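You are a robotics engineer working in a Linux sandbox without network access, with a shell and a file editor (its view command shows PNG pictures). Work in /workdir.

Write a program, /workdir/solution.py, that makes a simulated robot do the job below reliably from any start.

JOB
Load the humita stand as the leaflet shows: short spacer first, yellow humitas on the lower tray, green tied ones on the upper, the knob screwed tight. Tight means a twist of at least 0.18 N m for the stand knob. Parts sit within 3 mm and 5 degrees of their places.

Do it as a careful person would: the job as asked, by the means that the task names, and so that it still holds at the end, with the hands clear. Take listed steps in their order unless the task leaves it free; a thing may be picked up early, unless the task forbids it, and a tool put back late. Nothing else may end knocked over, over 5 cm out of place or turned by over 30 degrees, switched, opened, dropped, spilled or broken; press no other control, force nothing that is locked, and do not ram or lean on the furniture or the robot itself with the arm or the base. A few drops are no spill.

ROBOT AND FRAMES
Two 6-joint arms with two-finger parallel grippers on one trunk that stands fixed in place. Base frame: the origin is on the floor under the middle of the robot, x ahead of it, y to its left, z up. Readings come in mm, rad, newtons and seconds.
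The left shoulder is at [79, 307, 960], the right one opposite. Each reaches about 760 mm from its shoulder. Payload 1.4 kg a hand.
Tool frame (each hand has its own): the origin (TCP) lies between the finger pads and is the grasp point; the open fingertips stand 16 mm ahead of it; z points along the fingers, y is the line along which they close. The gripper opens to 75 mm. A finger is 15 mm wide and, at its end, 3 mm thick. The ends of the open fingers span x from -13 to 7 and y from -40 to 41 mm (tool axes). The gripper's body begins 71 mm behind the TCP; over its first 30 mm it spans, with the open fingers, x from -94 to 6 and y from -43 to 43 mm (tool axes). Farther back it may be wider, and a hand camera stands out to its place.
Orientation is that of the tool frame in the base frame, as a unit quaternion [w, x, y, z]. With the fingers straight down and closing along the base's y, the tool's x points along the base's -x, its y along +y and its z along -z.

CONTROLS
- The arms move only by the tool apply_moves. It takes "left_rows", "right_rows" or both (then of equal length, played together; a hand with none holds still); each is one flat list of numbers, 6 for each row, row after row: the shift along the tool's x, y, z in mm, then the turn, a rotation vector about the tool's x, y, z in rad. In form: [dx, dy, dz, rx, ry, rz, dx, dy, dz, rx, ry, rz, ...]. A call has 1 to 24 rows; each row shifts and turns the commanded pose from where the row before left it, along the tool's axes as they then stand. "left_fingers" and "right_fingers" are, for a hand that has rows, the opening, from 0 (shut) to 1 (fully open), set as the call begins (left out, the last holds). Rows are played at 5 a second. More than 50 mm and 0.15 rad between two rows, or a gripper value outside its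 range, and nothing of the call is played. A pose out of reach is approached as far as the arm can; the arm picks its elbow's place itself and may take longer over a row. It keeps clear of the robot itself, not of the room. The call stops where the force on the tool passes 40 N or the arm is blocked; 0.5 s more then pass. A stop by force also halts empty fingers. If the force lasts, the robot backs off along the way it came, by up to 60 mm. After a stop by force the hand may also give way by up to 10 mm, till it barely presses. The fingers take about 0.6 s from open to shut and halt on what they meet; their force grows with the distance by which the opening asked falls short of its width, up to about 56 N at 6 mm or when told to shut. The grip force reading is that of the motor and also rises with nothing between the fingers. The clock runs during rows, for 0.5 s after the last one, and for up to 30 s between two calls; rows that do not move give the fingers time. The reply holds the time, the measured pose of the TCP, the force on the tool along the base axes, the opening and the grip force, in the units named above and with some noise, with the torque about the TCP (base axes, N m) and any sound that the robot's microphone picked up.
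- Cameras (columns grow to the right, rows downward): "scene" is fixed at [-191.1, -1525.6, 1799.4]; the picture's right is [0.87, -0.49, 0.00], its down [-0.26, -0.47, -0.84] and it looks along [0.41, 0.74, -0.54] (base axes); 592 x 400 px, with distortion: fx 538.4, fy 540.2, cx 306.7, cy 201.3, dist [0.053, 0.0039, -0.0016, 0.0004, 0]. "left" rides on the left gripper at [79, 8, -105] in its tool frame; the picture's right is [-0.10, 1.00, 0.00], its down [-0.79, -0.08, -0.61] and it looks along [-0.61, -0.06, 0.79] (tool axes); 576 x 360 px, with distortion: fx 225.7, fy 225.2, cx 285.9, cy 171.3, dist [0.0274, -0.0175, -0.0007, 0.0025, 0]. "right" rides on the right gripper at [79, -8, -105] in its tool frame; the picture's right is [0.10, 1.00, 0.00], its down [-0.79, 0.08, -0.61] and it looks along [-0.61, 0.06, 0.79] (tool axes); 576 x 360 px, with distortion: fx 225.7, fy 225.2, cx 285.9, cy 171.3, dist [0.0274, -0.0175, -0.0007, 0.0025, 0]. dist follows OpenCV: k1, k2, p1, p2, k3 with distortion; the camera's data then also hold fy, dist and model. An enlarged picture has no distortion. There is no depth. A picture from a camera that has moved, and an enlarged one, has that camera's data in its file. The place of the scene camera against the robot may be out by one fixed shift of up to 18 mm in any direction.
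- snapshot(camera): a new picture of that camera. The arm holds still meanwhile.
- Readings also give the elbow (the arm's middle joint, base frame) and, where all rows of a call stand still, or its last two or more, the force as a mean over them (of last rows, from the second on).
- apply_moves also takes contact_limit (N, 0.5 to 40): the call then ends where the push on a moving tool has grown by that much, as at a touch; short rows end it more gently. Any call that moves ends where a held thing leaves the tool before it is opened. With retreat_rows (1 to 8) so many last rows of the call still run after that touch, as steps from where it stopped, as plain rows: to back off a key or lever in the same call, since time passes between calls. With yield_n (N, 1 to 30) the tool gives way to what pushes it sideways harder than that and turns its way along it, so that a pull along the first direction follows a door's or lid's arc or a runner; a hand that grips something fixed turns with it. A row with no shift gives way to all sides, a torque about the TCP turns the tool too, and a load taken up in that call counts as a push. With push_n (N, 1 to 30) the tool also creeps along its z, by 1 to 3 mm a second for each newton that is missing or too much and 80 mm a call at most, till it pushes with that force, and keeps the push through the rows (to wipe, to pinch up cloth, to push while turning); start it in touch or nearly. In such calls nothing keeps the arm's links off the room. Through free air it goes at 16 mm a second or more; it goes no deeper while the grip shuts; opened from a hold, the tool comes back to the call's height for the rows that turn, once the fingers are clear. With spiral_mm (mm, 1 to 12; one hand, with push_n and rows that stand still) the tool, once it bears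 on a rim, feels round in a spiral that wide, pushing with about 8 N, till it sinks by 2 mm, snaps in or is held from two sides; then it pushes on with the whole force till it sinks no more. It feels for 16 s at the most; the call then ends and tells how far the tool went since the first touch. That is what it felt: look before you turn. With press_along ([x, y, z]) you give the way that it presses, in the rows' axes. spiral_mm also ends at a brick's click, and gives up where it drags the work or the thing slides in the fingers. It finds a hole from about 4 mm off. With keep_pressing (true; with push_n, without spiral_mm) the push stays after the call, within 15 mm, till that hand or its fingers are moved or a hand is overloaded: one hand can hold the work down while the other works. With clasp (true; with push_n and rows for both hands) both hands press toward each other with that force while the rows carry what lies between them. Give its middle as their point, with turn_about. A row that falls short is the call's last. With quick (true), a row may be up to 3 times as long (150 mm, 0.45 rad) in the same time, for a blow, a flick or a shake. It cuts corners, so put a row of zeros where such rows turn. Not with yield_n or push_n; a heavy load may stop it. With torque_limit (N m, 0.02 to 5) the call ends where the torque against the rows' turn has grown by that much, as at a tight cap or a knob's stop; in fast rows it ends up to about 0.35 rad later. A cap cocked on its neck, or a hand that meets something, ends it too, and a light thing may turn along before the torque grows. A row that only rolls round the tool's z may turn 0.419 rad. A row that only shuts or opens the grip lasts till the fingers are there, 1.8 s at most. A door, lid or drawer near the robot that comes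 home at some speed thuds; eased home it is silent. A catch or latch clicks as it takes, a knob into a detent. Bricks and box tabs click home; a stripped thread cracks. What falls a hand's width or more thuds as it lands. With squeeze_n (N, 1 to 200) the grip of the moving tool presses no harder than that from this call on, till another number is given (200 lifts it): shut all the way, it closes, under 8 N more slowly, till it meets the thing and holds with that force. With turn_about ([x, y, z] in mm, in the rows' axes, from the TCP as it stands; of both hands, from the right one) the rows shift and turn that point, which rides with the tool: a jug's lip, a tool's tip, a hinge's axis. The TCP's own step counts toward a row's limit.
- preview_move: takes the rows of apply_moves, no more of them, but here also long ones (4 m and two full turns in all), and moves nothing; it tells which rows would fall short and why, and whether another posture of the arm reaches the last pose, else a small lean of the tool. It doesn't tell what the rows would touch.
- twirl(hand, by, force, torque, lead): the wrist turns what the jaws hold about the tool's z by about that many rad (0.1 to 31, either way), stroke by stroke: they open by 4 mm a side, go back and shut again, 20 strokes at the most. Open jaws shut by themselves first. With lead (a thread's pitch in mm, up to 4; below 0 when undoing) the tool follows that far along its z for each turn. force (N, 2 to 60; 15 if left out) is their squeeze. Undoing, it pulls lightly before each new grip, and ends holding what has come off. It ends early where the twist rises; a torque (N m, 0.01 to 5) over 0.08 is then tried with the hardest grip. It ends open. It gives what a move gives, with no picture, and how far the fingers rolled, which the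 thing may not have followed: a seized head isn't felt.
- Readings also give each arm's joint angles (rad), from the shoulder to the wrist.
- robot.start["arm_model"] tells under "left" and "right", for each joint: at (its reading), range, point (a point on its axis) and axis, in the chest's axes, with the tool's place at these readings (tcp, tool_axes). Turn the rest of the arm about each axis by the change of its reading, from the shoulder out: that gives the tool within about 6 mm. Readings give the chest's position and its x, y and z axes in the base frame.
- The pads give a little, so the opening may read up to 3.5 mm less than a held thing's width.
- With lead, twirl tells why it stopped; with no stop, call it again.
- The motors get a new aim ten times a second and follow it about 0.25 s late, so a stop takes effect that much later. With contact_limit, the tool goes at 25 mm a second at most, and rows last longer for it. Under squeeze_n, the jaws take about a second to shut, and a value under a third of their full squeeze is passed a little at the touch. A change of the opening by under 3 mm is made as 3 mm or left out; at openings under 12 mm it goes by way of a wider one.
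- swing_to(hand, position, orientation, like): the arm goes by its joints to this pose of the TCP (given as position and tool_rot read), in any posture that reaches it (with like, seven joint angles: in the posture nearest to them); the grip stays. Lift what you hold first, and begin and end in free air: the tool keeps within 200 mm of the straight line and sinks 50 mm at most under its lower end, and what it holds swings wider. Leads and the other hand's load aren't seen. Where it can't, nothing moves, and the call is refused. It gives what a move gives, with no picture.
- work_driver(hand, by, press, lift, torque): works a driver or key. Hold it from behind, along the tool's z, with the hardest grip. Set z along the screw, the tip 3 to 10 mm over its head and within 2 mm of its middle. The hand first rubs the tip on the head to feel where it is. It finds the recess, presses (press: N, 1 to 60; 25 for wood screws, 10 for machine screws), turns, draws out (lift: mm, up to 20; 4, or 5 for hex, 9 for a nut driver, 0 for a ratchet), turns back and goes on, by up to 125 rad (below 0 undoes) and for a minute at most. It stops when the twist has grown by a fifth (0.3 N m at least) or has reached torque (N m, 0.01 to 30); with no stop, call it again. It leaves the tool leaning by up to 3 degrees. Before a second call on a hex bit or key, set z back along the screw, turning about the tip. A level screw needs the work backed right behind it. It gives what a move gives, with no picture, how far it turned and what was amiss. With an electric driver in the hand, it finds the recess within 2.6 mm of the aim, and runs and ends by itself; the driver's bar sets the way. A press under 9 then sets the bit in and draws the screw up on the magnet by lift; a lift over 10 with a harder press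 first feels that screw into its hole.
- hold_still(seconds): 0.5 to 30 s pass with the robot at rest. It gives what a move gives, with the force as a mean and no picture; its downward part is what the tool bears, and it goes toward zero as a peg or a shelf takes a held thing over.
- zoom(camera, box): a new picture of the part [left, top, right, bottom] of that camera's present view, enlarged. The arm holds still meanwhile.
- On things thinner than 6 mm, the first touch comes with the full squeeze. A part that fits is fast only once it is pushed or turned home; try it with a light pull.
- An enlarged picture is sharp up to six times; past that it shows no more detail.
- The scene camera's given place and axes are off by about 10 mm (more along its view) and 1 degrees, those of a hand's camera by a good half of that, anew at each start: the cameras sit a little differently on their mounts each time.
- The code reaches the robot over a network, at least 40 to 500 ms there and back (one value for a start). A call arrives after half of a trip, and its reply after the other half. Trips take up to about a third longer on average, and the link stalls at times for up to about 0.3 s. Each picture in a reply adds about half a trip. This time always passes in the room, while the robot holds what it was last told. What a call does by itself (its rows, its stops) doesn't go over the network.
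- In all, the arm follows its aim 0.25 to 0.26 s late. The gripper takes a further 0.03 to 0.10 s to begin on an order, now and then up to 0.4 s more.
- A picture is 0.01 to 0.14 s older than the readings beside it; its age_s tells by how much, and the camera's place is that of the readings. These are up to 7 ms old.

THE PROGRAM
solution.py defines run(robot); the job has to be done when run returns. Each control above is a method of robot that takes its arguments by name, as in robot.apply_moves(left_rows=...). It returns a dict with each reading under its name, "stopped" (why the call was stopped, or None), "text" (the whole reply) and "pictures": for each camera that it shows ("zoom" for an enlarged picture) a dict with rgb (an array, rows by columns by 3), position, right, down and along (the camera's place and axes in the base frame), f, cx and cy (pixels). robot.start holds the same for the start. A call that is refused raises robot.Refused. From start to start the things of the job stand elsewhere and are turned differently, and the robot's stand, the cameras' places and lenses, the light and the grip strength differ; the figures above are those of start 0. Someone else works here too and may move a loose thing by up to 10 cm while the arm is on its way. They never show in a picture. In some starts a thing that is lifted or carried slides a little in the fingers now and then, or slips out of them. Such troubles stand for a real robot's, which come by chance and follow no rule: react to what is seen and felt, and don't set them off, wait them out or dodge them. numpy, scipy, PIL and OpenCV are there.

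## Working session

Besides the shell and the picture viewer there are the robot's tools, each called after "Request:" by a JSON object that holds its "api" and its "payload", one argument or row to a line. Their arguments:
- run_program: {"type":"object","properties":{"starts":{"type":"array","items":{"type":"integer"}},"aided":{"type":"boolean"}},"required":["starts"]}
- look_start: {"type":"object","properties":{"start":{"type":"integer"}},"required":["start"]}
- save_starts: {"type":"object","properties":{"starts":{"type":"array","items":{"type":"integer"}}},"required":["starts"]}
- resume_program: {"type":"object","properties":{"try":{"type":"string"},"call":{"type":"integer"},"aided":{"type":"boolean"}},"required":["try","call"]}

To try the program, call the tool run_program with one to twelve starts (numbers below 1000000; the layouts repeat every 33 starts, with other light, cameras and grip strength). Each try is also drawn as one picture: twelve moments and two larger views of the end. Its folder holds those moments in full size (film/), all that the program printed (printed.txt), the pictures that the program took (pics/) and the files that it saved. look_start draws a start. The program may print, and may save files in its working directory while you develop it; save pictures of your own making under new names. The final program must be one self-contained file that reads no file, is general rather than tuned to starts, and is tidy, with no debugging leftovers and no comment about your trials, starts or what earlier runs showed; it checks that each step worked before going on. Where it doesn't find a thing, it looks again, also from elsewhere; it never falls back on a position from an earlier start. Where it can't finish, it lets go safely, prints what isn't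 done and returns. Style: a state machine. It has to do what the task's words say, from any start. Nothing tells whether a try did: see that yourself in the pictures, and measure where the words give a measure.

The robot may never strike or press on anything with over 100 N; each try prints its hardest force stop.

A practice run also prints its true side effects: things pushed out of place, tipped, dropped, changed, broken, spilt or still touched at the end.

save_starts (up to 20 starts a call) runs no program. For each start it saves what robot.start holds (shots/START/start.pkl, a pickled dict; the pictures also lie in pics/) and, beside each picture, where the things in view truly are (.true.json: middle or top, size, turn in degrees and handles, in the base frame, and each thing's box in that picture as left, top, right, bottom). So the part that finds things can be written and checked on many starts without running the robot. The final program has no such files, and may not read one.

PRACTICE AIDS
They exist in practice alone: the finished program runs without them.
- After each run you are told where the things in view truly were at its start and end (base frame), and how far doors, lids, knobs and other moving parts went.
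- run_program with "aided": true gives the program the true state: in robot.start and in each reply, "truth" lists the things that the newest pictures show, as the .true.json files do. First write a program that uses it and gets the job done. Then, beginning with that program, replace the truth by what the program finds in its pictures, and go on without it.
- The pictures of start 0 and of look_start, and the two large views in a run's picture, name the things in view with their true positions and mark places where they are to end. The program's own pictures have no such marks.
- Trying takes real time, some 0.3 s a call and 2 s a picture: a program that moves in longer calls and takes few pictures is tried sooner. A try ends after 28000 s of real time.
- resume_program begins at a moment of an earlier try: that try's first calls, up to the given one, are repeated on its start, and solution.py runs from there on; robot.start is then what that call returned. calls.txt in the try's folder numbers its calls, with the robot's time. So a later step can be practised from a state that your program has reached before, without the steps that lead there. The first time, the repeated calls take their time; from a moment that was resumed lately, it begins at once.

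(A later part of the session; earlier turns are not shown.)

```bash
cd /workdir; ls; ls src dev; wc -l src/*
```

```text
dev
pics
runs
shots
solution.py
src
start0
dev:
a10.py
a11.py
a12.py
a13.py
a14.py
a15.py
a16.py
a17.py
a18.py
a19.py
a2.py
a20.py
a21.py
a22.py
a23.py
a24.py
a25.py
a26.py
a27.py
a28.py
a29.py
a3.py
a30.py
a31.py
a4.py
a40.py
a41.py
a5.py
a6.py
a7.py
a8.py
a9.py
base.py
build.sh
cal.pkl
ck.py
cl.sh
e1.py
e2.py
e3.py
e4.py
e5.py
e6.py
e6base.py
e7.py
e8.py
e9.py
forced.py
geo.py
harness.py
lay.py
lib.py
m0.png
m1.png
mem.py
mock.py
mocks.sh
mont.py
pl.sh
pl1.txt
pl2.txt
plan.py
pr.py
s.png
sheet.py
src_028
sub.py
top.py
tp.py
tr.py
tt.py
v.py
x.py

src:
p1_geometry.py
p2_arm.py
p3_views.py
p4_world.py
p5_seeing.py
p6_planning.py
p7_eyes.py
p8_hands.py
p9_job.py
   154 src/p1_geometry.py
   272 src/p2_arm.py
   210 src/p3_views.py
   268 src/p4_world.py
   319 src/p5_seeing.py
   449 src/p6_planning.py
   346 src/p7_eyes.py
   332 src/p8_hands.py
   234 src/p9_job.py
  2584 total
```

```bash
cd /workdir; cat src/p7* src/p8*
```

```text
# ---------------------------------------------------------------- two arms at one table

def rest_joints(side):
    return np.array([0.7 * SIGN[side], -0.15, 1.85, 1.2, 0, 0])


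class Cell:
    """The arms and the world that they share; one arm works while the other rests out of its way."""

    def __init__(self, robot):
        self.robot, self.world = robot, World()
        self.arms = [Arm(robot, 'right'), Arm(robot, 'left')]
        self.active = None

    def spread_arms(self):
        for arm in self.arms:
            arm.follow([rest_joints(arm.side)], opening=8)

    def park(self):
        if self.active:
            arm = self.active
            self.travel(arm, arm.cal.tool(rest_joints(arm.side)))
            self.active = None

    def travel(self, arm, T, wait=0, opening=None, margin=16.0):
        """Move a hand to a pose through free air."""
        if self.active is not arm:
            self.park()
            self.active = arm
        if opening is not None and opening > arm.opening:
            arm.opening = opening
        for _ in range(3):
            why = arm.follow(self.world.route(arm, T, margin), 130 if arm.held else 220, wait, opening=opening)
            arm.check_hold()
            if not why:
                return
            if 'out of reach' not in why:
                break
        raise Trouble('the %s arm was stopped on its way: %s' % (arm.side, why))

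    def hover(self, arm, T, opening=None):
        """Travel to where fine work begins, and renew the arm's aim there, since it strays with time."""
        self.travel(arm, T, 2, opening)
        if arm.weight < HEAVY:
            arm.anchor()

    def nearest_arm(self, point):
        return min(self.arms, key=lambda arm: norm(point - shoulder(arm.side)) - 60 * (arm is self.active))


# ---------------------------------------------------------------- finding and measuring things

TABLE_REGION = (150, -780), (960, 780)
HALF_PICTURES = ([0, 0, 320, 200], [256, 0, 576, 200])
# Hand poses for pictures of the whole table: x, y (outward), z, azimuth (outward) and tilt in degrees.
OVERVIEW = [(300, 430, 1000, 10, 3), (430, 410, 1010, 5, 22), (440, 140, 1010, -15, 22), (300, 130, 1000, -15, 3)]
SECOND_OVERVIEW = [(260, 520, 975, -20, 0), (470, 500, 975, -20, 28), (510, 270, 975, 35, 28),
                   (480, 80, 975, -50, 30), (260, 260, 965, 0, -5)]


class Eyes:
    """Everything that is done with the hands' cameras."""

    def __init__(self, cell):
        self.cell, self.world = cell, cell.world
        self.calibrator = Calibrator(cell.arms)

    def overview(self, arm, x, y, z, azimuth, tilt):
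        s = SIGN[arm.side]
        self.cell.travel(arm, shift(x, y * s, z) @ pointing(deg(azimuth * s), deg(tilt)), wait=3, opening=8)
        views = [View(arm.robot.zoom(camera=arm.side, box=box)['pictures']['zoom'], arm) for box in HALF_PICTURES]
        if len(arm.samples) < 2 * len(OVERVIEW):
            arm.samples += views
            arm.table_colour = table_colour(arm.samples)
        return views

    def sight_tray(self, arm, guess):
        """Add a picture of a tray on the table to the calibration."""
        calibrator = self.calibrator
        known = calibrator.count(arm)
        away = [norm(T[:2, 3] - guess[:2, 3]) for T, _ in calibrator.markers]
        marker = int(np.argmin(away)) if min(away, default=NEVER) < 200 else None
        if marker is not None:
            guess = upright(*guess[:3, 3], yaw_of(calibrator.markers[marker][0]))
        view = photograph(arm, apply(guess, ring(160 if known < 3 else 135)))
        for pitch in [0] if known else deg([0, -3.5, 3.5, -7, 7]):
            T, count = find_tray(view, view.pitched(guess, pitch), span=60 if known < 3 else 24)
            if T is not None:
                calibrator.add(view, calibrator.add_marker(T, True) if marker is None else marker, T, count)
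                calibrator.solve()
                return

    def calibrate_roughly(self, places):
        """Look over the table, and use each tray that shows on the way to calibrate the arms."""
        views = []
        for arm in self.cell.arms:
            for place in places:
                views += self.overview(arm, *place)
                top = TopView(views[-2:], *TABLE_REGION, 4.0)
                near = (norm(top.points - views[-1].eye[:2], axis=-1) < 590) & (top.points[..., 0] > 430)
                for x, y, _, likeness in top.candidates('tray', near, 2):
                    if likeness > (0.6 if self.calibrator.count(arm) else 0.38):
                        self.sight_tray(arm, upright(x, y, TABLE))
        return views

    def sighting_poses(self, arm, count):
        """Postures, as unlike as can be, from which a tray shows well; each with that tray's pose."""
        trays = np.array([T for T, _ in self.calibrator.markers] + [t.pose for t in self.world.of('tray')])
        trays = trays[[k for k, T in enumerate(trays) if not (norm(trays[:k, :2, 3] - T[:2, 3], axis=1) < 200).any()]]
        r, bearing, z, azimuth, tilt = grid(
            np.arange(300, 620, 50), deg(np.arange(-45, 61, 15)) * -SIGN[arm.side],
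            (830, 900, 980) if self.world.of('foot') else (950, 1000), deg(np.arange(-90, 91, 30)),
            deg([-10, 10, 28, 45]))
        x, y, _ = shoulder(arm.side)
        poses = shift(x + r * np.cos(bearing), y + r * np.sin(bearing), z) @ pointing(bearing + azimuth, tilt)
        cameras = poses @ arm.cal.mount
        p = apply(inv(cameras), trays[:, :3, 3])
        far, u, v = norm(p, axis=2), p[..., 0] / p[..., 2], p[..., 1] / p[..., 2]
        shows = ((p[..., 2] > 0) & (abs(u) < 0.8) & (v > -0.55) & (v < 0.3 * abs(u) - 0.05) & (far > 170)
                 & (far < 560) & ((cameras[:, 2, 3, None] - TABLE) / far > 0.48))
        good = np.nonzero(shows.any(1) & (joint_room(arm.cal.joints(poses)) > 0.12))[0]
        good = good[self.world.clearance(arm, poses[good], 10) > 45]
        if not len(good):
            return []
        poses, which = poses[good], np.where(shows, far, np.inf).argmin(1)[good]
        q = arm.cal.joints(poses)
        features = np.c_[q * (1.5, 1.5, 1.2, 1, 1, 0.7), which]
        picks = [norm(features - features.mean(0), axis=1).argmin()]
        while len(picks) < count:
            picks.append(norm(features[:, None] - features[picks], axis=2).min(1).argmax())
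        order = [picks.pop(0)]
        while picks:
            order.append(picks.pop(norm(q[picks] - q[order[-1]], axis=1).argmin()))
        return [(poses[k], trays[which[k]]) for k in order]

    def calibrate(self):
        """Find how the arms truly stand, from many pictures of the trays. True if they agree."""
        calibrator = self.calibrator
        views = self.calibrate_roughly(SECOND_OVERVIEW if self.cell.active else OVERVIEW)
        if not calibrator.markers:
            return False
        self.take_stock(views, 0.6)
        for arm in self.cell.arms[::-1]:
            for T, tray in self.sighting_poses(arm, 10):
                self.cell.travel(arm, T, wait=3, opening=8, margin=30)
                self.sight_tray(arm, tray)
        return min(map(calibrator.count, self.cell.arms)) >= 5 and np.median(np.abs(calibrator.solve())) < 2

    def overviews(self, places):
        """Pictures of the whole table, from both hands."""
        arms = sorted(self.cell.arms, key=lambda arm: arm is not self.cell.active)
        return [view for arm in arms for place in places for view in self.overview(arm, *place)]

    def refresh(self, views, screens=()):
        """Bring pictures up to the newest calibration, with some clouds blanked out of them."""
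        for view in views:
            view.screens, view.layers = list(screens), {}
            view.update()

    def follow_stand(self, views):
        """Find the stand roughly, in case someone has moved it."""
        self.refresh(views)
        world, (foot,) = self.world, self.world.of('foot')
        widest = world.top_tray() or foot
        top = TopView(views, widest.xy - 280, widest.xy + 280, floor=widest.pose[2, 3])
        for x, y, _, likeness in top.candidates(widest.kind, norm(top.points - widest.xy, axis=-1) < 130, 1):
            if likeness > 0.4 and norm((x, y) - widest.xy) > 10:
                world.move_stand(shift(*(x, y) - widest.xy) @ foot.pose)

    def take_stock(self, views, lenience):
        """Find, in pictures of the whole table, all things that lie on it; one that the stand hides keeps its place."""
        world, begun = self.world, self.world.begun
        earlier = [t for t in world.of(*SMALL, 'tray') if begun and t.on_table]
        world.things = [t for t in world.things if begun and (t.kind in ('board', 'foot') or not t.on_table)]
        stand = [apply(t.pose, ring(8, ROD_TOP)) if t.kind == 'foot' else t.hull(4) for t in world.on_stand()]
        self.refresh(views, [np.vstack(stand)] if world.top_tray() else [])
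        top = TopView(views, *TABLE_REGION)
        if not begun:
            world.corners = top.table_outline()
        for kind in COUNTS:
            world.things += find_things(world, top, kind, lenience)
        for thing in earlier:
            taken = [t.prisms()[0] for t in world.of(*SMALL, 'tray') if t.on_table]
            if thing.kind in self.missing() and not top.is_free(thing.xy) and side_gaps(thing.xy, taken) > 10:
                world.things.append(thing)
        if not begun:
            world.back = max([t.xy[0] + SHAPES[t.kind][0][2] for t in world.things] + [520])

    def missing(self):
        return [kind for kind, count in COUNTS.items() if len(self.world.of(kind)) < count]

    def face(self, arm, point, distance, steep, turn=0.0, without=(), spread=15.0, opening=None):
        """Bring the camera to where it sees a point well."""
        T, cost = self.world.viewpoint(arm, point, distance, deg(steep), deg(turn), without, spread)
        if cost > 100:
            raise Trouble('no place from which to look')
        self.cell.travel(arm, T, wait=3, opening=opening)

    def remeasure(self, arm, thing, reach=7.0):
        """A thing's pose by a picture from where the hand is, or None if it doesn't show where it should."""
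        view = photograph(arm, thing.hull(16))
        if thing.kind == 'tray':
            T, _ = find_tray(view, thing.pose, span=24, least=30)
            return T if T is None else upright(*T[:2, 3], thing.pose[2, 3], yaw_of(T))
        T, borne_out = measure(self.world, [view], thing.kind, thing.pose, reach)
        return T if borne_out > 0.5 else None

    def locate(self, arm, thing, opening=None):
        """Measure a loose thing from near by."""
        for turn in (0, 35):
            self.face(arm, apply(thing.pose, (0, 0, 12)), 250 if thing.kind in ('tray', 'foot') else 200, 58, turn,
                      [thing], 48 if thing.kind in HUMITAS else 20, opening)
            if not thing.on_table:
                self.sight_top_tray(arm)
            T = self.remeasure(arm, thing)
            if T is not None:
                thing.pose = T
                return
        if thing.kind != 'foot':
            self.world.things.remove(thing)
        raise Unseen('the %s is not where it was' % thing.kind)

    def locate_rod(self, arm, whole_turn=False):
        """Measure the rod's top from two sides, and with it the stand."""
        world = self.world
        foot, = world.of('foot')
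        covered = max([108] + [t.pose[2, 3] + t.height - TABLE for t in world.on_stand() if t.kind == 'tray'])
        yaws = deg([0] if covered > 125 else np.arange(-45, 45, 1.5) if whole_turn else np.arange(-9, 9.1))
        for turns, reach in (((-35, 35), 4), ((55, -10), 8)):
            views = []
            for turn in turns:
                self.face(arm, apply(foot.pose, (0, 0, 134)), 160, 35, turn, world.on_stand(), 8)
                views.append(photograph(arm, apply(foot.pose, np.vstack([ring(14, 104), ring(14, 152)]))))
            T, clarity = match_edges(views, foot.pose, lambda eye: rod_edges(eye, covered), yaws, reach)
            if clarity > 0.27:
                world.move_stand(upright(*T[:2, 3], TABLE, yaw_of(T)))
                return
        raise Unseen('the rod is not where it was')

    def sight_top_tray(self, arm):
        """Measure the stand's top tray from where the hand is. Returns the picture if the tray showed in it."""
        tray = self.world.top_tray()
        view = photograph(arm, tray.hull(5))
        for span in (12, 30):
            T, _ = find_tray(view, tray.pose, span, least=25)
            if T is not None:
                self.world.move_top_tray(T)
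                return view
        return None

    def views_of_top_tray(self, arm, point, distance, steep, spread=15.0):
        """Pictures that show the top tray, taken one by one on the way round a point of the stand."""
        for turn in (0, -35, 35):
            self.face(arm, point, distance, steep, turn, self.world.of(*HUMITAS, 'knob', 'tray'), spread)
            view = self.sight_top_tray(arm)
            if view:
                yield view

    def locate_stand(self, arm):
        """Measure the stand, whichever way it is turned."""
        (foot,), tray = self.world.of('foot'), self.world.top_tray()
        if not tray:
            self.locate(arm, foot)
            self.locate_rod(arm, whole_turn=True)
        elif not any(self.views_of_top_tray(arm, apply(tray.pose, (0, 0, 10)), 260, 62)):
            raise Unseen('the stand is not where it was')
        elif abs(wrap(yaw_of(tray.pose) - yaw_of(foot.pose), np.pi / 2)) > deg(8):
            foot.pose = upright(*foot.xy, TABLE, yaw_of(tray.pose))

    def search_top_tray(self, lenience):
        """Find all loose things that lie on the stand's top tray."""
        world, tray = self.world, self.world.top_tray()
        middle = apply(tray.pose, TRAY_FLOOR * UP)
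        views = list(self.views_of_top_tray(self.cell.nearest_arm(middle), middle, 260, 65))
        top = TopView(views, tray.xy - 150, tray.xy + 150, floor=tray.pose[2, 3] + TRAY_FLOOR)
        on_table = world.loose(*SMALL)
        world.things = [t for t in world.things if t not in on_table]
        for kind in HUMITAS + ('knob',) if views else ():
            world.things += find_things(world, top, kind, lenience + 0.15)
        world.things += on_table

    def is_seated(self, arm, thing):
        """Whether a spacer, a tray or the knob shows on the rod at the pose that it is thought to have."""
        if thing.kind in SPACERS:
            return self.spacer_shows(arm, thing)
        if thing.kind == 'knob':
            return self.knob_gap(arm) < THREAD_LENGTH + 4
        height = thing.pose[2, 3]
        seen = any(self.views_of_top_tray(arm, apply(thing.pose, (0, 0, 10)), 240, 55))
        return seen and abs(thing.pose[2, 3] - height) < 6

    def misplacement(self, arm, humita):
        """How far a humita on the top tray is from the nearest pocket's middle, as a share of what is allowed."""
        tray, offsets = self.world.top_tray(), []
< truncated lines 297-370 >
...:
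        return self.turned < self.way + 4 * np.pi

    def step(self):
        """How far the knob may go before the twist is read again."""
        if self.seated:
            return deg(4)
        return deg(12) if self.wary else max(deg(12), self.way - deg(130) - self.turned)

    def note(self, step, torque, stopped):
        """Take in a step and the torque at its end."""
        self.turned += step
        twist = torque - np.median(self.free)
        self.wary = bool(stopped)
        if self.seated:
            self.tight = twist > self.TWIST * (0.7 if self.turned > self.seated + deg(70) else 1)
            self.seated = self.seated if twist > 0.04 else None
        elif twist > 0.08:
            self.seated = self.turned
        elif not stopped:
            self.free.append(torque)


class Hands:
    """Everything that is done with the grippers."""

    def __init__(self, cell, eyes):
        self.cell, self.eyes, self.world = cell, eyes, cell.world

    def rise(self, arm, height, speed=70, wait=0):
        arm.glide(self.world.raised(arm, arm.tool, arm.tool[2, 3] + height), speed, wait)

    def approach(self, arm, thing, grasp):
        """Bring the open hand over a thing, and make sure that it is still there."""
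        world, (wide, close) = self.world, openings(thing.kind)
        for _ in range(2):
            self.eyes.locate(arm, thing, wide)
            T = level(thing.pose) @ grasp
            costs = [crowding_cost(world.changed([thing]), arm, T, opening) for opening in (wide, close)]
            hover = world.raised(arm, T, T[2, 3] + thing.height - GRIPS[thing.kind].corner + 14)
            self.cell.hover(arm, hover, wide if costs[0] < costs[1] + 0.7 else close)
            if not thing.on_table and self.eyes.sight_top_tray(arm):
                break
            seen = self.eyes.remeasure(arm, thing, 5.0)
            if seen is not None:
                thing.pose = seen if thing.kind == 'tray' else shift(*(seen - thing.pose)[:2, 3] / 2) @ thing.pose
                break

    def take(self, arm, thing, grasp):
        """Close the hand on a thing."""
        grip = GRIPS[thing.kind]
        self.approach(arm, thing, grasp)
        frame, opening = level(thing.pose), arm.opening
        for T in shift(z=[0, 3, 6]) @ frame @ grasp:
            arm.glide(T, 50, wait=1)
            arm.settle(T, level=1.5, height=1.2, turn=deg(1.5), point=PINCH)
            if arm.miss(T, PINCH) > 5:
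                raise Trouble('the hand does not get to the ' + thing.kind)
            arm.rest(2, opening=0, squeeze_n=grip.squeeze)
            if arm.width < grip.width + 5:
                break
            arm.rest(2, opening=max(opening, min(75, arm.width + 6)))
        else:
            raise Trouble('the fingers do not close on the ' + thing.kind)
        across = arm.tool[:3, 1]
        frame[:2, 3] -= across[:2] * apply(inv(arm.tool), frame[:3, 3] + (grip.corner + 8) * UP)[1]
        if thing.kind in HUMITAS + ('foot',):
            frame = frame @ spin(2, wrap(heading(across) - yaw_of(frame), np.pi / 2))
        thing.grasp = inv(frame) @ arm.tool
        arm.held, arm.weight = thing, grip.weight
        arm.check_hold()

    def lift(self, arm):
        """Lift the held thing; a tray is first drawn out from under the stand."""
        for tray in self.world.of('tray'):
            away = np.r_[arm.held.xy - tray.xy, 0]
            if tray.fitted and arm.held.kind == 'tray' and norm(away) < TRAYS_APART - 5:
                arm.glide(shift(z=9) @ arm.tool, 30, wait=1)
                arm.glide(shift(*away * (TRAYS_APART / norm(away) - 1)) @ arm.tool, 50, wait=1)
        self.rise(arm, 25, 50, wait=2)
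        self.eyes.inspect(arm)

    def let_go(self, arm, at, rise):
        """Open the fingers and lift the hand off what it held."""
        arm.rest(2, opening=openings(arm.held.kind)[1] + 2)
        thing = arm.part_with()
        if thing.kind == 'foot':
            self.world.move_stand(at)
        thing.pose = at
        self.rise(arm, rise)

    def slide(self, arm, target):
        """Slide the held foot over the table, bearing most of its weight."""
        foot = arm.held
        arm.glide(arm.tool, wait=2)
        for attempt in range(4):
            now = arm.tool @ inv(foot.grasp)
            way = (target - now)[:3, 3] * (1, 1, 0)
            if norm(way) < 3 and abs(wrap(yaw_of(target) - yaw_of(now))) < deg(5):
                break
            arm.push = way / norm(way) * (0.6 + 0.5 * attempt)
            arm.glide(target @ foot.grasp, 45, wait=1)
        self.leave_foot(arm)

    def leave_foot(self, arm):
        arm.weight, arm.push = 0.0, np.zeros(3)
        arm.glide(arm.tool, wait=2)
        at = arm.tool @ inv(arm.held.grasp)
        self.let_go(arm, upright(*at[:2, 3], TABLE, yaw_of(at)), 65)

    def draw_in(self, arm, thing, sense, tilt):
        """Sweep a far thing nearer."""
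        self.eyes.locate(arm, thing)
        for height in (45, 0):
            stroke = sweep(self.world, arm, thing, sense, tilt)
            if not stroke:
                raise Trouble('no room to draw the %s nearer' % thing.kind)
            if height:
                self.cell.hover(arm, shift(z=height) @ stroke.path[0], 0)
                seen = self.eyes.remeasure(arm, thing)
                thing.pose = thing.pose if seen is None else seen
        arm.follow(arm.through(shift(z=[25, 10, 0]) @ stroke.path[0]), 40, wait=1)
        arm.settle(stroke.path[0], level=4, height=2, turn=deg(2), point=PINCH, tries=3)
        arm.follow(arm.through(stroke.path), 35, wait=1)
        thing.pose = stroke.target
        arm.follow(arm.through(shift(z=[0, 15, 50]) @ arm.tool @ shift(x=-10, z=-4)), 50)

    def carry(self, arm, target, height):
        """Bring the held thing to some height over a target."""
        T = target @ arm.held.grasp
        self.cell.hover(arm, self.world.raised(arm, T, T[2, 3] + height, 0))
        self.eyes.inspect(arm)

    def set_down(self, arm, target):
        """Lower the held thing to a target on the table beneath it, and let go."""
        thing = arm.held
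        T = shift(z=4 if thing.kind in HUMITAS else 1.2) @ target @ thing.grasp
        arm.glide(shift(z=6) @ T, 50, wait=1)
        arm.glide(T, 30, wait=1)
        arm.settle(T, 3.0, 1.5, point=apply(inv(thing.grasp), (0, 0, 5)))
        if thing.kind == 'tray':
            arm.weight = 0.0
            arm.glide(shift(z=-1.5) @ arm.tool, 20, wait=1)
        self.leave(arm, target[2, 3])

    def leave(self, arm, z):
        """Let the held thing come to rest at a height, and lift the hand clear of it."""
        at, kind = arm.tool @ inv(arm.held.grasp), arm.held.kind
        self.let_go(arm, upright(*at[:2, 3], z, yaw_of(at)), arm.held.height - GRIPS[kind].corner + 14)

    def put(self, arm, target):
        """Put the held thing down on the table."""
        way = (arm.tool @ inv(arm.held.grasp) - target)[:3, 3]
        if norm(way[:2]) > 15 or way[2] > 40:
            self.carry(arm, target, 30)
        self.set_down(arm, target)

    def lay(self, arm, pocket):
        """Lay the held humita in a pocket of the top tray, looking at the tray anew after each step down."""
        tray, humita = self.world.top_tray(), arm.held
        self.carry(arm, tray.pose @ pocket, 36)
        centre = apply(inv(humita.grasp), (0, 0, 5))
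        ahead = np.sign(humita.grasp[1, 1]) * (1.1 - 1.7 * lean(humita.grasp))      # it lands so far beyond its place

        def aim(height):
            return shift(z=height) @ tray.pose @ pocket @ shift(x=-ahead) @ humita.grasp

        self.eyes.sight_top_tray(arm)
        arm.glide(aim(10), 50, wait=1)
        arm.settle(aim(10), level=2.0, height=3, point=centre, tries=3)
        arm.glide(aim(4), 30, wait=1)
        for _ in range(3):
            arm.settle(aim(4), level=0.9, height=2.0, point=centre, tries=4)
            if not self.eyes.sight_top_tray(arm) or arm.miss(aim(4), centre, axes=2) < 1.0:
                break
        floor = (tray.pose @ pocket)[2, 3]
        if (arm.tool @ inv(humita.grasp))[2, 3] > floor + 12:
            raise Trouble('the %s does not go down into its pocket' % humita.kind)
        self.leave(arm, floor)

    def sink(self, arm, seat, z, slack):
        """Lower the held part along the rod to a height, pressing lightly if need be. True if it got there."""
        for force in (0.0, 2.0):
            arm.push = -force * UP
            arm.glide(shift(z=z - seat[2, 3]) @ seat @ arm.held.grasp, 25, wait=1)
            arm.push = np.zeros(3)
            if (arm.tool @ inv(arm.held.grasp))[2, 3] < z + slack:
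                return True
        return False

    def find_tip(self, arm, seat):
        """Lower the held part over the rod's tip, feeling round for it. Returns the seat as it was felt."""
        thing = arm.held
        depth, slack = (8.5, 5.0) if thing.kind == 'knob' else (12.0, 6.0)
        self.carry(arm, over_rod(seat), 6)
        for probe in shift(*PROBES.T) @ seat:
            above = over_rod(probe) @ thing.grasp
            arm.glide(above, 30, wait=1)
            arm.settle(above, level=0.7, height=3, turn=deg(0.7), point=inv(thing.grasp)[:3, 3])
            if self.sink(arm, probe, TABLE + ROD_TOP - depth, slack):
                return probe
            arm.glide(above, 30)
        raise Trouble('the %s does not go over the rod' % thing.kind)

    def rub(self, arm, seat, azimuth):
        """Push the held part slowly to and fro across the rod, bearing on it lightly and turning it a little."""
        height, commands = (arm.tool @ inv(arm.held.grasp))[2, 3] - 6, []
        for a, yaw in zip(azimuth + deg([0, 180, 60, 240, 120, 300]), deg([3, -3, 6, -6, 9, 0])):
            q = arm.cal.joints(shift(z=height - seat[2, 3]) @ seat @ spin(2, yaw) @ arm.held.grasp)
            for force in (0.8, 1.8, 2.8, 2.8):
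                arm.push = np.array([force * np.cos(a), force * np.sin(a), -0.4])
                commands.append(q + arm.sag(q))
        arm.push = np.zeros(3)
        arm.send(commands + [q + arm.sag(q)], 1)

    def pass_shoulder(self, arm, seat):
        """Get the held part from the round stud onto the square rod. Returns the seat as it was felt."""
        for k, probe in enumerate(shift(*SHOULDER_PROBES.T) @ seat):
            if k:
                arm.glide(shift(z=TABLE + 137 - seat[2, 3]) @ probe @ arm.held.grasp, 25, wait=1)
            if self.sink(arm, probe, TABLE + 118, 5.0):
                return probe
            self.rub(arm, probe, deg(30) * k)
            if self.sink(arm, probe, TABLE + 118, 5.0):
                return probe
        return None

    def thread(self, arm, seat):
        """Lower the held spacer or tray down the rod."""
        thing = arm.held
        felt = self.pass_shoulder(arm, self.find_tip(arm, seat))
        end = release_pose(thing.kind, shift(z=1.5) @ seat, thing.grasp)[2, 3]
        for z in [z for z in TABLE + np.array([95, 70]) if z > end + 6] + [end] if felt is not None else ():
            felt = shift(*(arm.tool @ inv(thing.grasp) - felt)[:2, 3] / 2) @ felt
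            if not self.sink(arm, felt, z, 5.0):
                self.rub(arm, felt, 0.0)
                if not self.sink(arm, felt, z, 7.0):
                    felt = None
                    break
        if felt is None:
            arm.glide(over_rod(seat) @ thing.grasp, 25)
            raise Trouble('the %s sticks on the rod' % thing.kind)
        self.let_go(arm, seat, TABLE + ROD_TOP + 25 - arm.tool[2, 3])

    def roll(self, arm, centre, grasp, start, end, speed=200, wait=0, **options):
        """Swing the hand round the knob's axis. Returns why it was stopped, or None."""
        yaws = np.linspace(start, end, int(abs(end - start) / deg(4)) + 2)[1:]
        return arm.follow(arm.through(centre @ spin(2, yaws) @ grasp), speed, wait, **options)

    def start_knob(self, arm, seat):
        """Set the held knob on the stud, and give it a first turn."""
        first, last = widest_turn(self.world, arm, over_rod(seat), arm.held.grasp)
        last = max(last, first - 4 * KNOB_FACE)
        felt = self.find_tip(arm, seat @ spin(2, first)) @ spin(2, -first)
        arm.push = -2.0 * UP
        self.roll(arm, felt @ shift(z=THREAD_LENGTH), arm.held.grasp, first, last, 150)
        arm.push = np.zeros(3)
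        arm.glide(arm.tool, wait=1)
        self.let_go(arm, seat @ shift(z=THREAD_LENGTH), 35)

    def screw(self, arm, centre, grasp, first, stroke, gap):
        """Turn the knob clockwise, stroke by stroke, till it is tight; gap is how high it stands now."""
        wide, screwing = openings('knob')[0], Screwing(gap)
        start = centre @ shift(z=gap) @ spin(2, first) @ grasp
        self.cell.hover(arm, self.world.raised(arm, start, start[2, 3] + 30), wide)
        arm.glide(start, 50, wait=2)
        while screwing.hopeful():
            arm.rest(2, opening=0, squeeze_n=32)
            if abs(arm.width - GRIPS['knob'].width) > 4:
                raise Trouble('the knob is not between the fingers')
            yaw = first
            while yaw > first - stroke + 0.01 and not screwing.tight:
                step, quick = min(screwing.step(), yaw - first + stroke), screwing.step() > deg(20)
                arm.push = -2.0 * UP * (screwing.turned < 2 * np.pi)
                stopped = self.roll(arm, centre @ shift(z=screwing.height()), grasp, yaw, yaw - step,
                                    *(220, 0) if quick else (120, 2), **({'torque_limit': 0.25} if quick else {}))
                arm.push = np.zeros(3)
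                step = wrap(yaw - yaw_of(arm.tool @ inv(grasp))) if stopped else step
                screwing.note(step, arm.moment[2], stopped)
                yaw -= step
            here = centre @ shift(z=screwing.height())
            if screwing.seated:
                self.roll(arm, here, grasp, yaw, yaw + deg(2.5), 100)
            arm.rest(2, opening=wide)
            if screwing.tight:
                break
            self.roll(arm, here, grasp, yaw, first, 250, 1)
        self.rise(arm, 35)
        if not screwing.tight:
            raise Trouble('the knob does not get tight')

    def withdraw(self, arm, places):
        """Get the hand free. What it holds goes to the first of the places that it gets to, or else straight down."""
        arm.push = np.zeros(3)
        if not arm.held:
            arm.rest(2, opening=min(75, max(arm.opening, arm.width + 12)))
            return self.rise(arm, 50)
        if arm.held.kind == 'foot':
            return self.leave_foot(arm)
        for place in places:
            try:
                return self.put(arm, place)
            except Trouble:
                if not arm.held:
                    raise
        at = arm.tool @ inv(arm.held.grasp)
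        z = self.world.support(arm.held.kind, at)[0]
        arm.follow(arm.through(shift(z=np.linspace(0, z + 2 - at[2, 3], 12)) @ arm.tool), 40, wait=2)
        return self.leave(arm, z)
```

```bash
cd /workdir; sed -n 285,346p src/p7*; sed -n 1,30p src/p8*; cat src/p9*
```

```text
        """Whether a spacer, a tray or the knob shows on the rod at the pose that it is thought to have."""
        if thing.kind in SPACERS:
            return self.spacer_shows(arm, thing)
        if thing.kind == 'knob':
            return self.knob_gap(arm) < THREAD_LENGTH + 4
        height = thing.pose[2, 3]
        seen = any(self.views_of_top_tray(arm, apply(thing.pose, (0, 0, 10)), 240, 55))
        return seen and abs(thing.pose[2, 3] - height) < 6

    def misplacement(self, arm, humita):
        """How far a humita on the top tray is from the nearest pocket's middle, as a share of what is allowed."""
        tray, offsets = self.world.top_tray(), []
        for _ in self.views_of_top_tray(arm, apply(humita.pose, (0, 0, 12)), 220, 62, 52):
            T = self.remeasure(arm, humita, 5.0)
            if T is not None:
                humita.pose = T
                offset = min(inv(tray.pose @ POCKETS) @ T, key=lambda X: norm(X[:2, 3]))
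                offsets.append(np.r_[offset[:2, 3] / 3.0, wrap(yaw_of(offset), np.pi) / deg(5)])
                along, across, turn = np.mean(offsets, 0)
                share = max(np.hypot(along, across), abs(turn))
                if len(offsets) > 1 or not 0.65 < share < 1.2:
                    break
        if not offsets:
            raise Unseen('the %s does not show on the tray' % humita.kind)
        return share

    def spacer_shows(self, arm, spacer):
        """Whether a spacer shows at its seat on the rod."""
        for turn in (0, -35, 35):
            self.face(arm, apply(spacer.pose, (0, 0, spacer.height)), 180, 40, turn, self.world.on_stand(), 10)
            view = photograph(arm, spacer.hull(16))
            if match_edges([view], spacer.pose, lambda eye: spacer_edges(eye, spacer.height))[1] > 0.09:
                return True
        return False

    def knob_gap(self, arm):
        """How far the knob stands above the top tray's hub; endless if it does not show there."""
        knob, tray = self.world.of('knob')[0], self.world.top_tray()
        for _ in self.views_of_top_tray(arm, apply(knob.pose, (0, 0, 5)), 210, 38):
            hub = upright(*apply(tray.pose, (0, 0, tray.height / 2))[:2], tray.pose[2, 3] + tray.height)
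            T, borne_out, _ = fit_outline([photograph(arm, knob.hull(14))], OUTLINES['knob'], hub @ shift(z=4),
                                          [0.5, 0.5, 6, 0.02, 0.02, 1e-4], 7.0)
            if borne_out > 0.45:
                knob.pose = upright(*hub[:2, 3], T[2, 3])
                return T[2, 3] - hub[2, 3]
        return np.inf

    def inspect(self, arm):
        """Measure how the held thing sits in the hand."""
        thing = arm.held
        guess = arm.tool @ inv(thing.grasp)
        view = photograph(arm, thing.hull(10, guess))
        guess = view.tool @ inv(thing.grasp)
        if thing.kind == 'tray':
            T, _ = find_tray(view, guess, least=25)
        elif thing.kind in HUMITAS:
            T, borne_out, _ = fit_outline([view], OUTLINES[thing.kind], guess, [3, 1, 2, 0.02, 0.05, 0.02], 5.0)
            T = T if borne_out > 0.45 else None
        else:
            T = None
        if T is not None:
            thing.grasp = inv(T) @ view.tool


# ---------------------------------------------------------------- taking and placing things

# Where a part is tried, one place after the other, till the rod's tip enters it.
PROBES = np.vstack([np.zeros(3), ring(3.3, 0, 6), ring(6.2, 0, 12)])
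SHOULDER_PROBES = np.vstack([np.zeros(3), ring(2.3, 0, 6)[[0, 2, 4, 1, 3, 5]]])


class Screwing:
    """Keeps track of the knob on its thread: long strokes while it runs free, small steps at the end."""

    TWIST = 0.27        # N m above that of the running knob, at which it is left

    def __init__(self, gap):
        self.way = gap / THREAD_PITCH * 2 * np.pi       # the turn that should bring it down
        self.turned, self.free, self.wary = 0.0, [0.1], False
        self.seated = None      # how far it had turned when it met the hub
        self.tight = False

    def height(self):
        return max(0.0, self.way - self.turned) * THREAD_PITCH / (2 * np.pi)

    def hopeful(self):
        return self.turned < self.way + 4 * np.pi

    def step(self):
        """How far the knob may go before the twist is read again."""
        if self.seated:
            return deg(4)


# ---------------------------------------------------------------- the job

MOST_TROUBLES = 14
MOST_SLIDES = 5
MOST_TRANSFERS = 60


class Job:
    """The state machine: each state is a method that returns the next one, or None at the end."""

    def __init__(self, robot):
        self.robot, self.cell = robot, Cell(robot)
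        self.world, self.arms = self.cell.world, self.cell.arms
        self.eyes = Eyes(self.cell)
        self.hands = Hands(self.cell, self.eyes)
        self.plan = None
        self.transfer, self.arrives = None, False       # the transfer under way; whether it ends on the stand
        self.pocket = None                              # its target in the top tray's frame, for a humita
        self.calibrated = self.tight = self.done = False
        self.troubles = self.slides = self.transfers = self.searches = 0

    def advance(self, state):
        try:
            return state()
        except Exception as why:
            print('Trouble:', why)
            self.troubles += 1
            return None if state == self.finish else self.recover if self.troubles <= MOST_TROUBLES else self.finish

    def calibrate(self):
        if not self.cell.active:
            self.cell.spread_arms()
        self.calibrated = self.eyes.calibrate()
        if not self.calibrated:
            raise Trouble('the pictures of the trays do not tell how the arms stand')
        return self.survey

    def survey(self):
        """Look over the whole table, and once more from other places if something is not found."""
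        views = self.eyes.overviews(OVERVIEW)
        try:
            self.take_stock(views)
        except Unseen:
            self.take_stock(views + self.eyes.overviews(SECOND_OVERVIEW))
        if not self.world.begun:
            self.plan = Plan(self.world, self.arms, choose_spot(self.world, self.arms))
        return self.choose

    def take_stock(self, views):
        """Find all things, on the stand first; the more searches have been in vain, the less has to show of them."""
        lenience = 0.1 * np.clip(self.searches - 1, 0, 5)
        self.searches += 1
        if self.world.begun:
            self.search_stand(views, lenience)
        self.eyes.take_stock(views, lenience)
        due = self.plan.due() if self.plan and self.world.of('foot') else None
        if due in self.eyes.missing() and due not in HUMITAS:
            self.search_rod(due)
        if self.eyes.missing():
            raise Unseen('cannot find: ' + ', '.join(self.eyes.missing()))
        self.searches = 0

    def search_stand(self, views, lenience):
        """Measure the stand anew, and find what lies loose on it."""
        foot, = self.world.of('foot')
        self.world.things = [t for t in self.world.things if t.on_table or t.fitted]
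        self.eyes.follow_stand(views)
        self.eyes.locate_stand(self.cell.nearest_arm(foot.pose[:3, 3]))
        if self.world.top_tray():
            self.eyes.search_top_tray(lenience)
        else:
            self.check_foot()

    def search_rod(self, kind):
        """A part that is due and nowhere else may have dropped down the rod."""
        foot, = self.world.of('foot')
        part = Thing(kind, Plan(self.world, self.arms, foot.pose).targets(kind)[0])
        self.world.things.append(part)
        try:
            self.check_seat(self.cell.nearest_arm(foot.pose[:3, 3]), part)
        finally:
            if not part.fitted:
                self.world.things.remove(part)

    def choose(self):
        self.transfers += 1
        if self.transfers > MOST_TRANSFERS:
            return self.finish
        if not self.plan.due():
            return self.review if self.tight else self.tighten
        if not self.world.loose('foot'):
            self.plan.spot = self.world.of('foot')[0].pose
        self.transfer, self.arrives = self.plan.next()
        if isinstance(self.transfer, Sweep):
            return self.draw_in
        return self.aim if self.arrives and self.transfer.thing.kind != 'foot' else self.fetch

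    def draw_in(self):
        self.hands.draw_in(*self.transfer[1:5])
        return self.survey

    def aim(self):
        """Refer the target to the stand as the arm that is to bring the thing sees it."""
        _, arm, thing, _, target = self.transfer
        if thing.kind in HUMITAS:
            self.pocket = inv(level(self.world.top_tray().pose)) @ target
        else:
            self.eyes.locate_rod(arm)
            self.transfer = self.transfer._replace(target=self.world.of('foot')[0].pose @ inv(self.plan.spot) @ target)
        return self.fetch

    def fetch(self):
        """Take the thing. If it sits in the hand so that the arm can't get it to its target, it is set aside."""
        _, arm, thing, grasp, target = self.transfer
        self.hands.take(arm, thing, grasp)
        if thing.kind != 'foot':
            self.hands.lift(arm)
        if thing.kind in HUMITAS and not arm.reaches(shift(z=[4, 10]) @ target @ thing.grasp):
            self.transfer, self.arrives = self.plan.aside(thing), False
            if not self.transfer:
                raise Trouble('no place to put the %s down' % thing.kind)
        return self.deliver

    def deliver(self):
        _, arm, thing, _, target = self.transfer
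        if not self.arrives:
            self.hands.put(arm, target)
        elif thing.kind == 'foot':
            self.hands.slide(arm, target)
        elif thing.kind in HUMITAS:
            self.hands.lay(arm, self.pocket)
        elif thing.kind == 'knob':
            self.hands.start_knob(arm, target)
        else:
            self.hands.thread(arm, target)
        return self.check

    def check(self):
        """See whether the thing has ended where it was to go."""
        _, arm, thing, *_ = self.transfer
        if not self.arrives:
            self.eyes.locate(arm, thing)
        elif thing.kind == 'foot':
            self.eyes.locate_stand(arm)
            self.slides += 1
            self.check_foot()
        elif thing.kind in HUMITAS:
            self.check_humita(arm, thing)
        elif not self.check_seat(arm, thing):
            raise Trouble('the %s is not on its seat' % thing.kind)
        return self.choose

    def check_foot(self):
        """The foot is well placed if the job can be done from where it stands about as well as was planned."""
        foot, = self.world.of('foot')
        miss = inv(self.plan.spot) @ foot.pose
        foot.fitted = True
        if max(norm(miss[:2, 3]) / 4, abs(wrap(yaw_of(miss), np.pi / 2)) / deg(5)) > 1:
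            here, planned = (rehearse(self.world, self.arms, spot, 130) for spot in (foot.pose, self.plan.spot))
            foot.fitted = here < planned + 2 * self.slides or self.slides >= MOST_SLIDES

    def check_seat(self, arm, part):
        """A part counts as fitted only if it shows on the rod."""
        part.fitted = True
        try:
            seated = self.eyes.is_seated(arm, part)
        finally:
            part.fitted = False
        part.fitted = seated
        return seated

    def check_humita(self, arm, humita):
        """A humita that is not well within the tolerance stays loose, and will be laid again."""
        share = self.eyes.misplacement(arm, humita)
        humita.layings += 1
        humita.fitted = share < min(0.78 + 0.04 * humita.layings, 0.97) or humita.layings > 5 and share < 2

    def tighten(self):
        tray = self.world.top_tray()
        arm, *strokes = knob_strokes(self.world, self.arms, upright(*tray.xy, TABLE + STEPS[-1][1]))
        knob, = self.world.of('knob')
        if not self.check_seat(arm, knob):
            raise Trouble('the knob is not on the rod')
        gap = knob.pose[2, 3] - tray.pose[2, 3] - tray.height
        self.hands.screw(arm, upright(*knob.xy, knob.pose[2, 3] - gap), *strokes, gap)
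        if self.eyes.knob_gap(arm) > 3:
            raise Trouble('the knob is tight but not down')
        self.tight = True
        return self.review

    def review(self):
        """See whether the green humitas have kept their places."""
        for humita in self.world.of('green humita'):
            share = self.eyes.misplacement(self.cell.nearest_arm(humita.pose[:3, 3]), humita)
            if share > 0.97 and humita.layings <= 5:
                humita.fitted = False
                return self.choose
        self.done = True
        return self.finish

    def resting_places(self, thing):
        """Where a held thing can be put down after a trouble: where it came from, or at a free place."""
        if thing.on_table:
            yield level(thing.pose)
        transfer = self.plan.aside(thing)
        if transfer:
            yield transfer.target

    def free_hand(self):
        arm = self.cell.active
        if arm:
            self.hands.withdraw(arm, self.resting_places(arm.held))

    def recover(self):
        """Get the hand free, and look at everything anew."""
        self.free_hand()
        return self.survey if self.calibrated else self.calibrate

    def finish(self):
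        if not self.done:
            left = [kind for kind, _ in STEPS[self.plan.step() if self.plan else 0:]]
            print('Not done:', ', '.join(left + ['tightening the knob'] * (not self.tight)) or 'the last look')
            self.free_hand()
        self.cell.park()
        return None


def run(robot):
    job = Job(robot)
    state = job.calibrate
    while state:
        state = job.advance(state)
```

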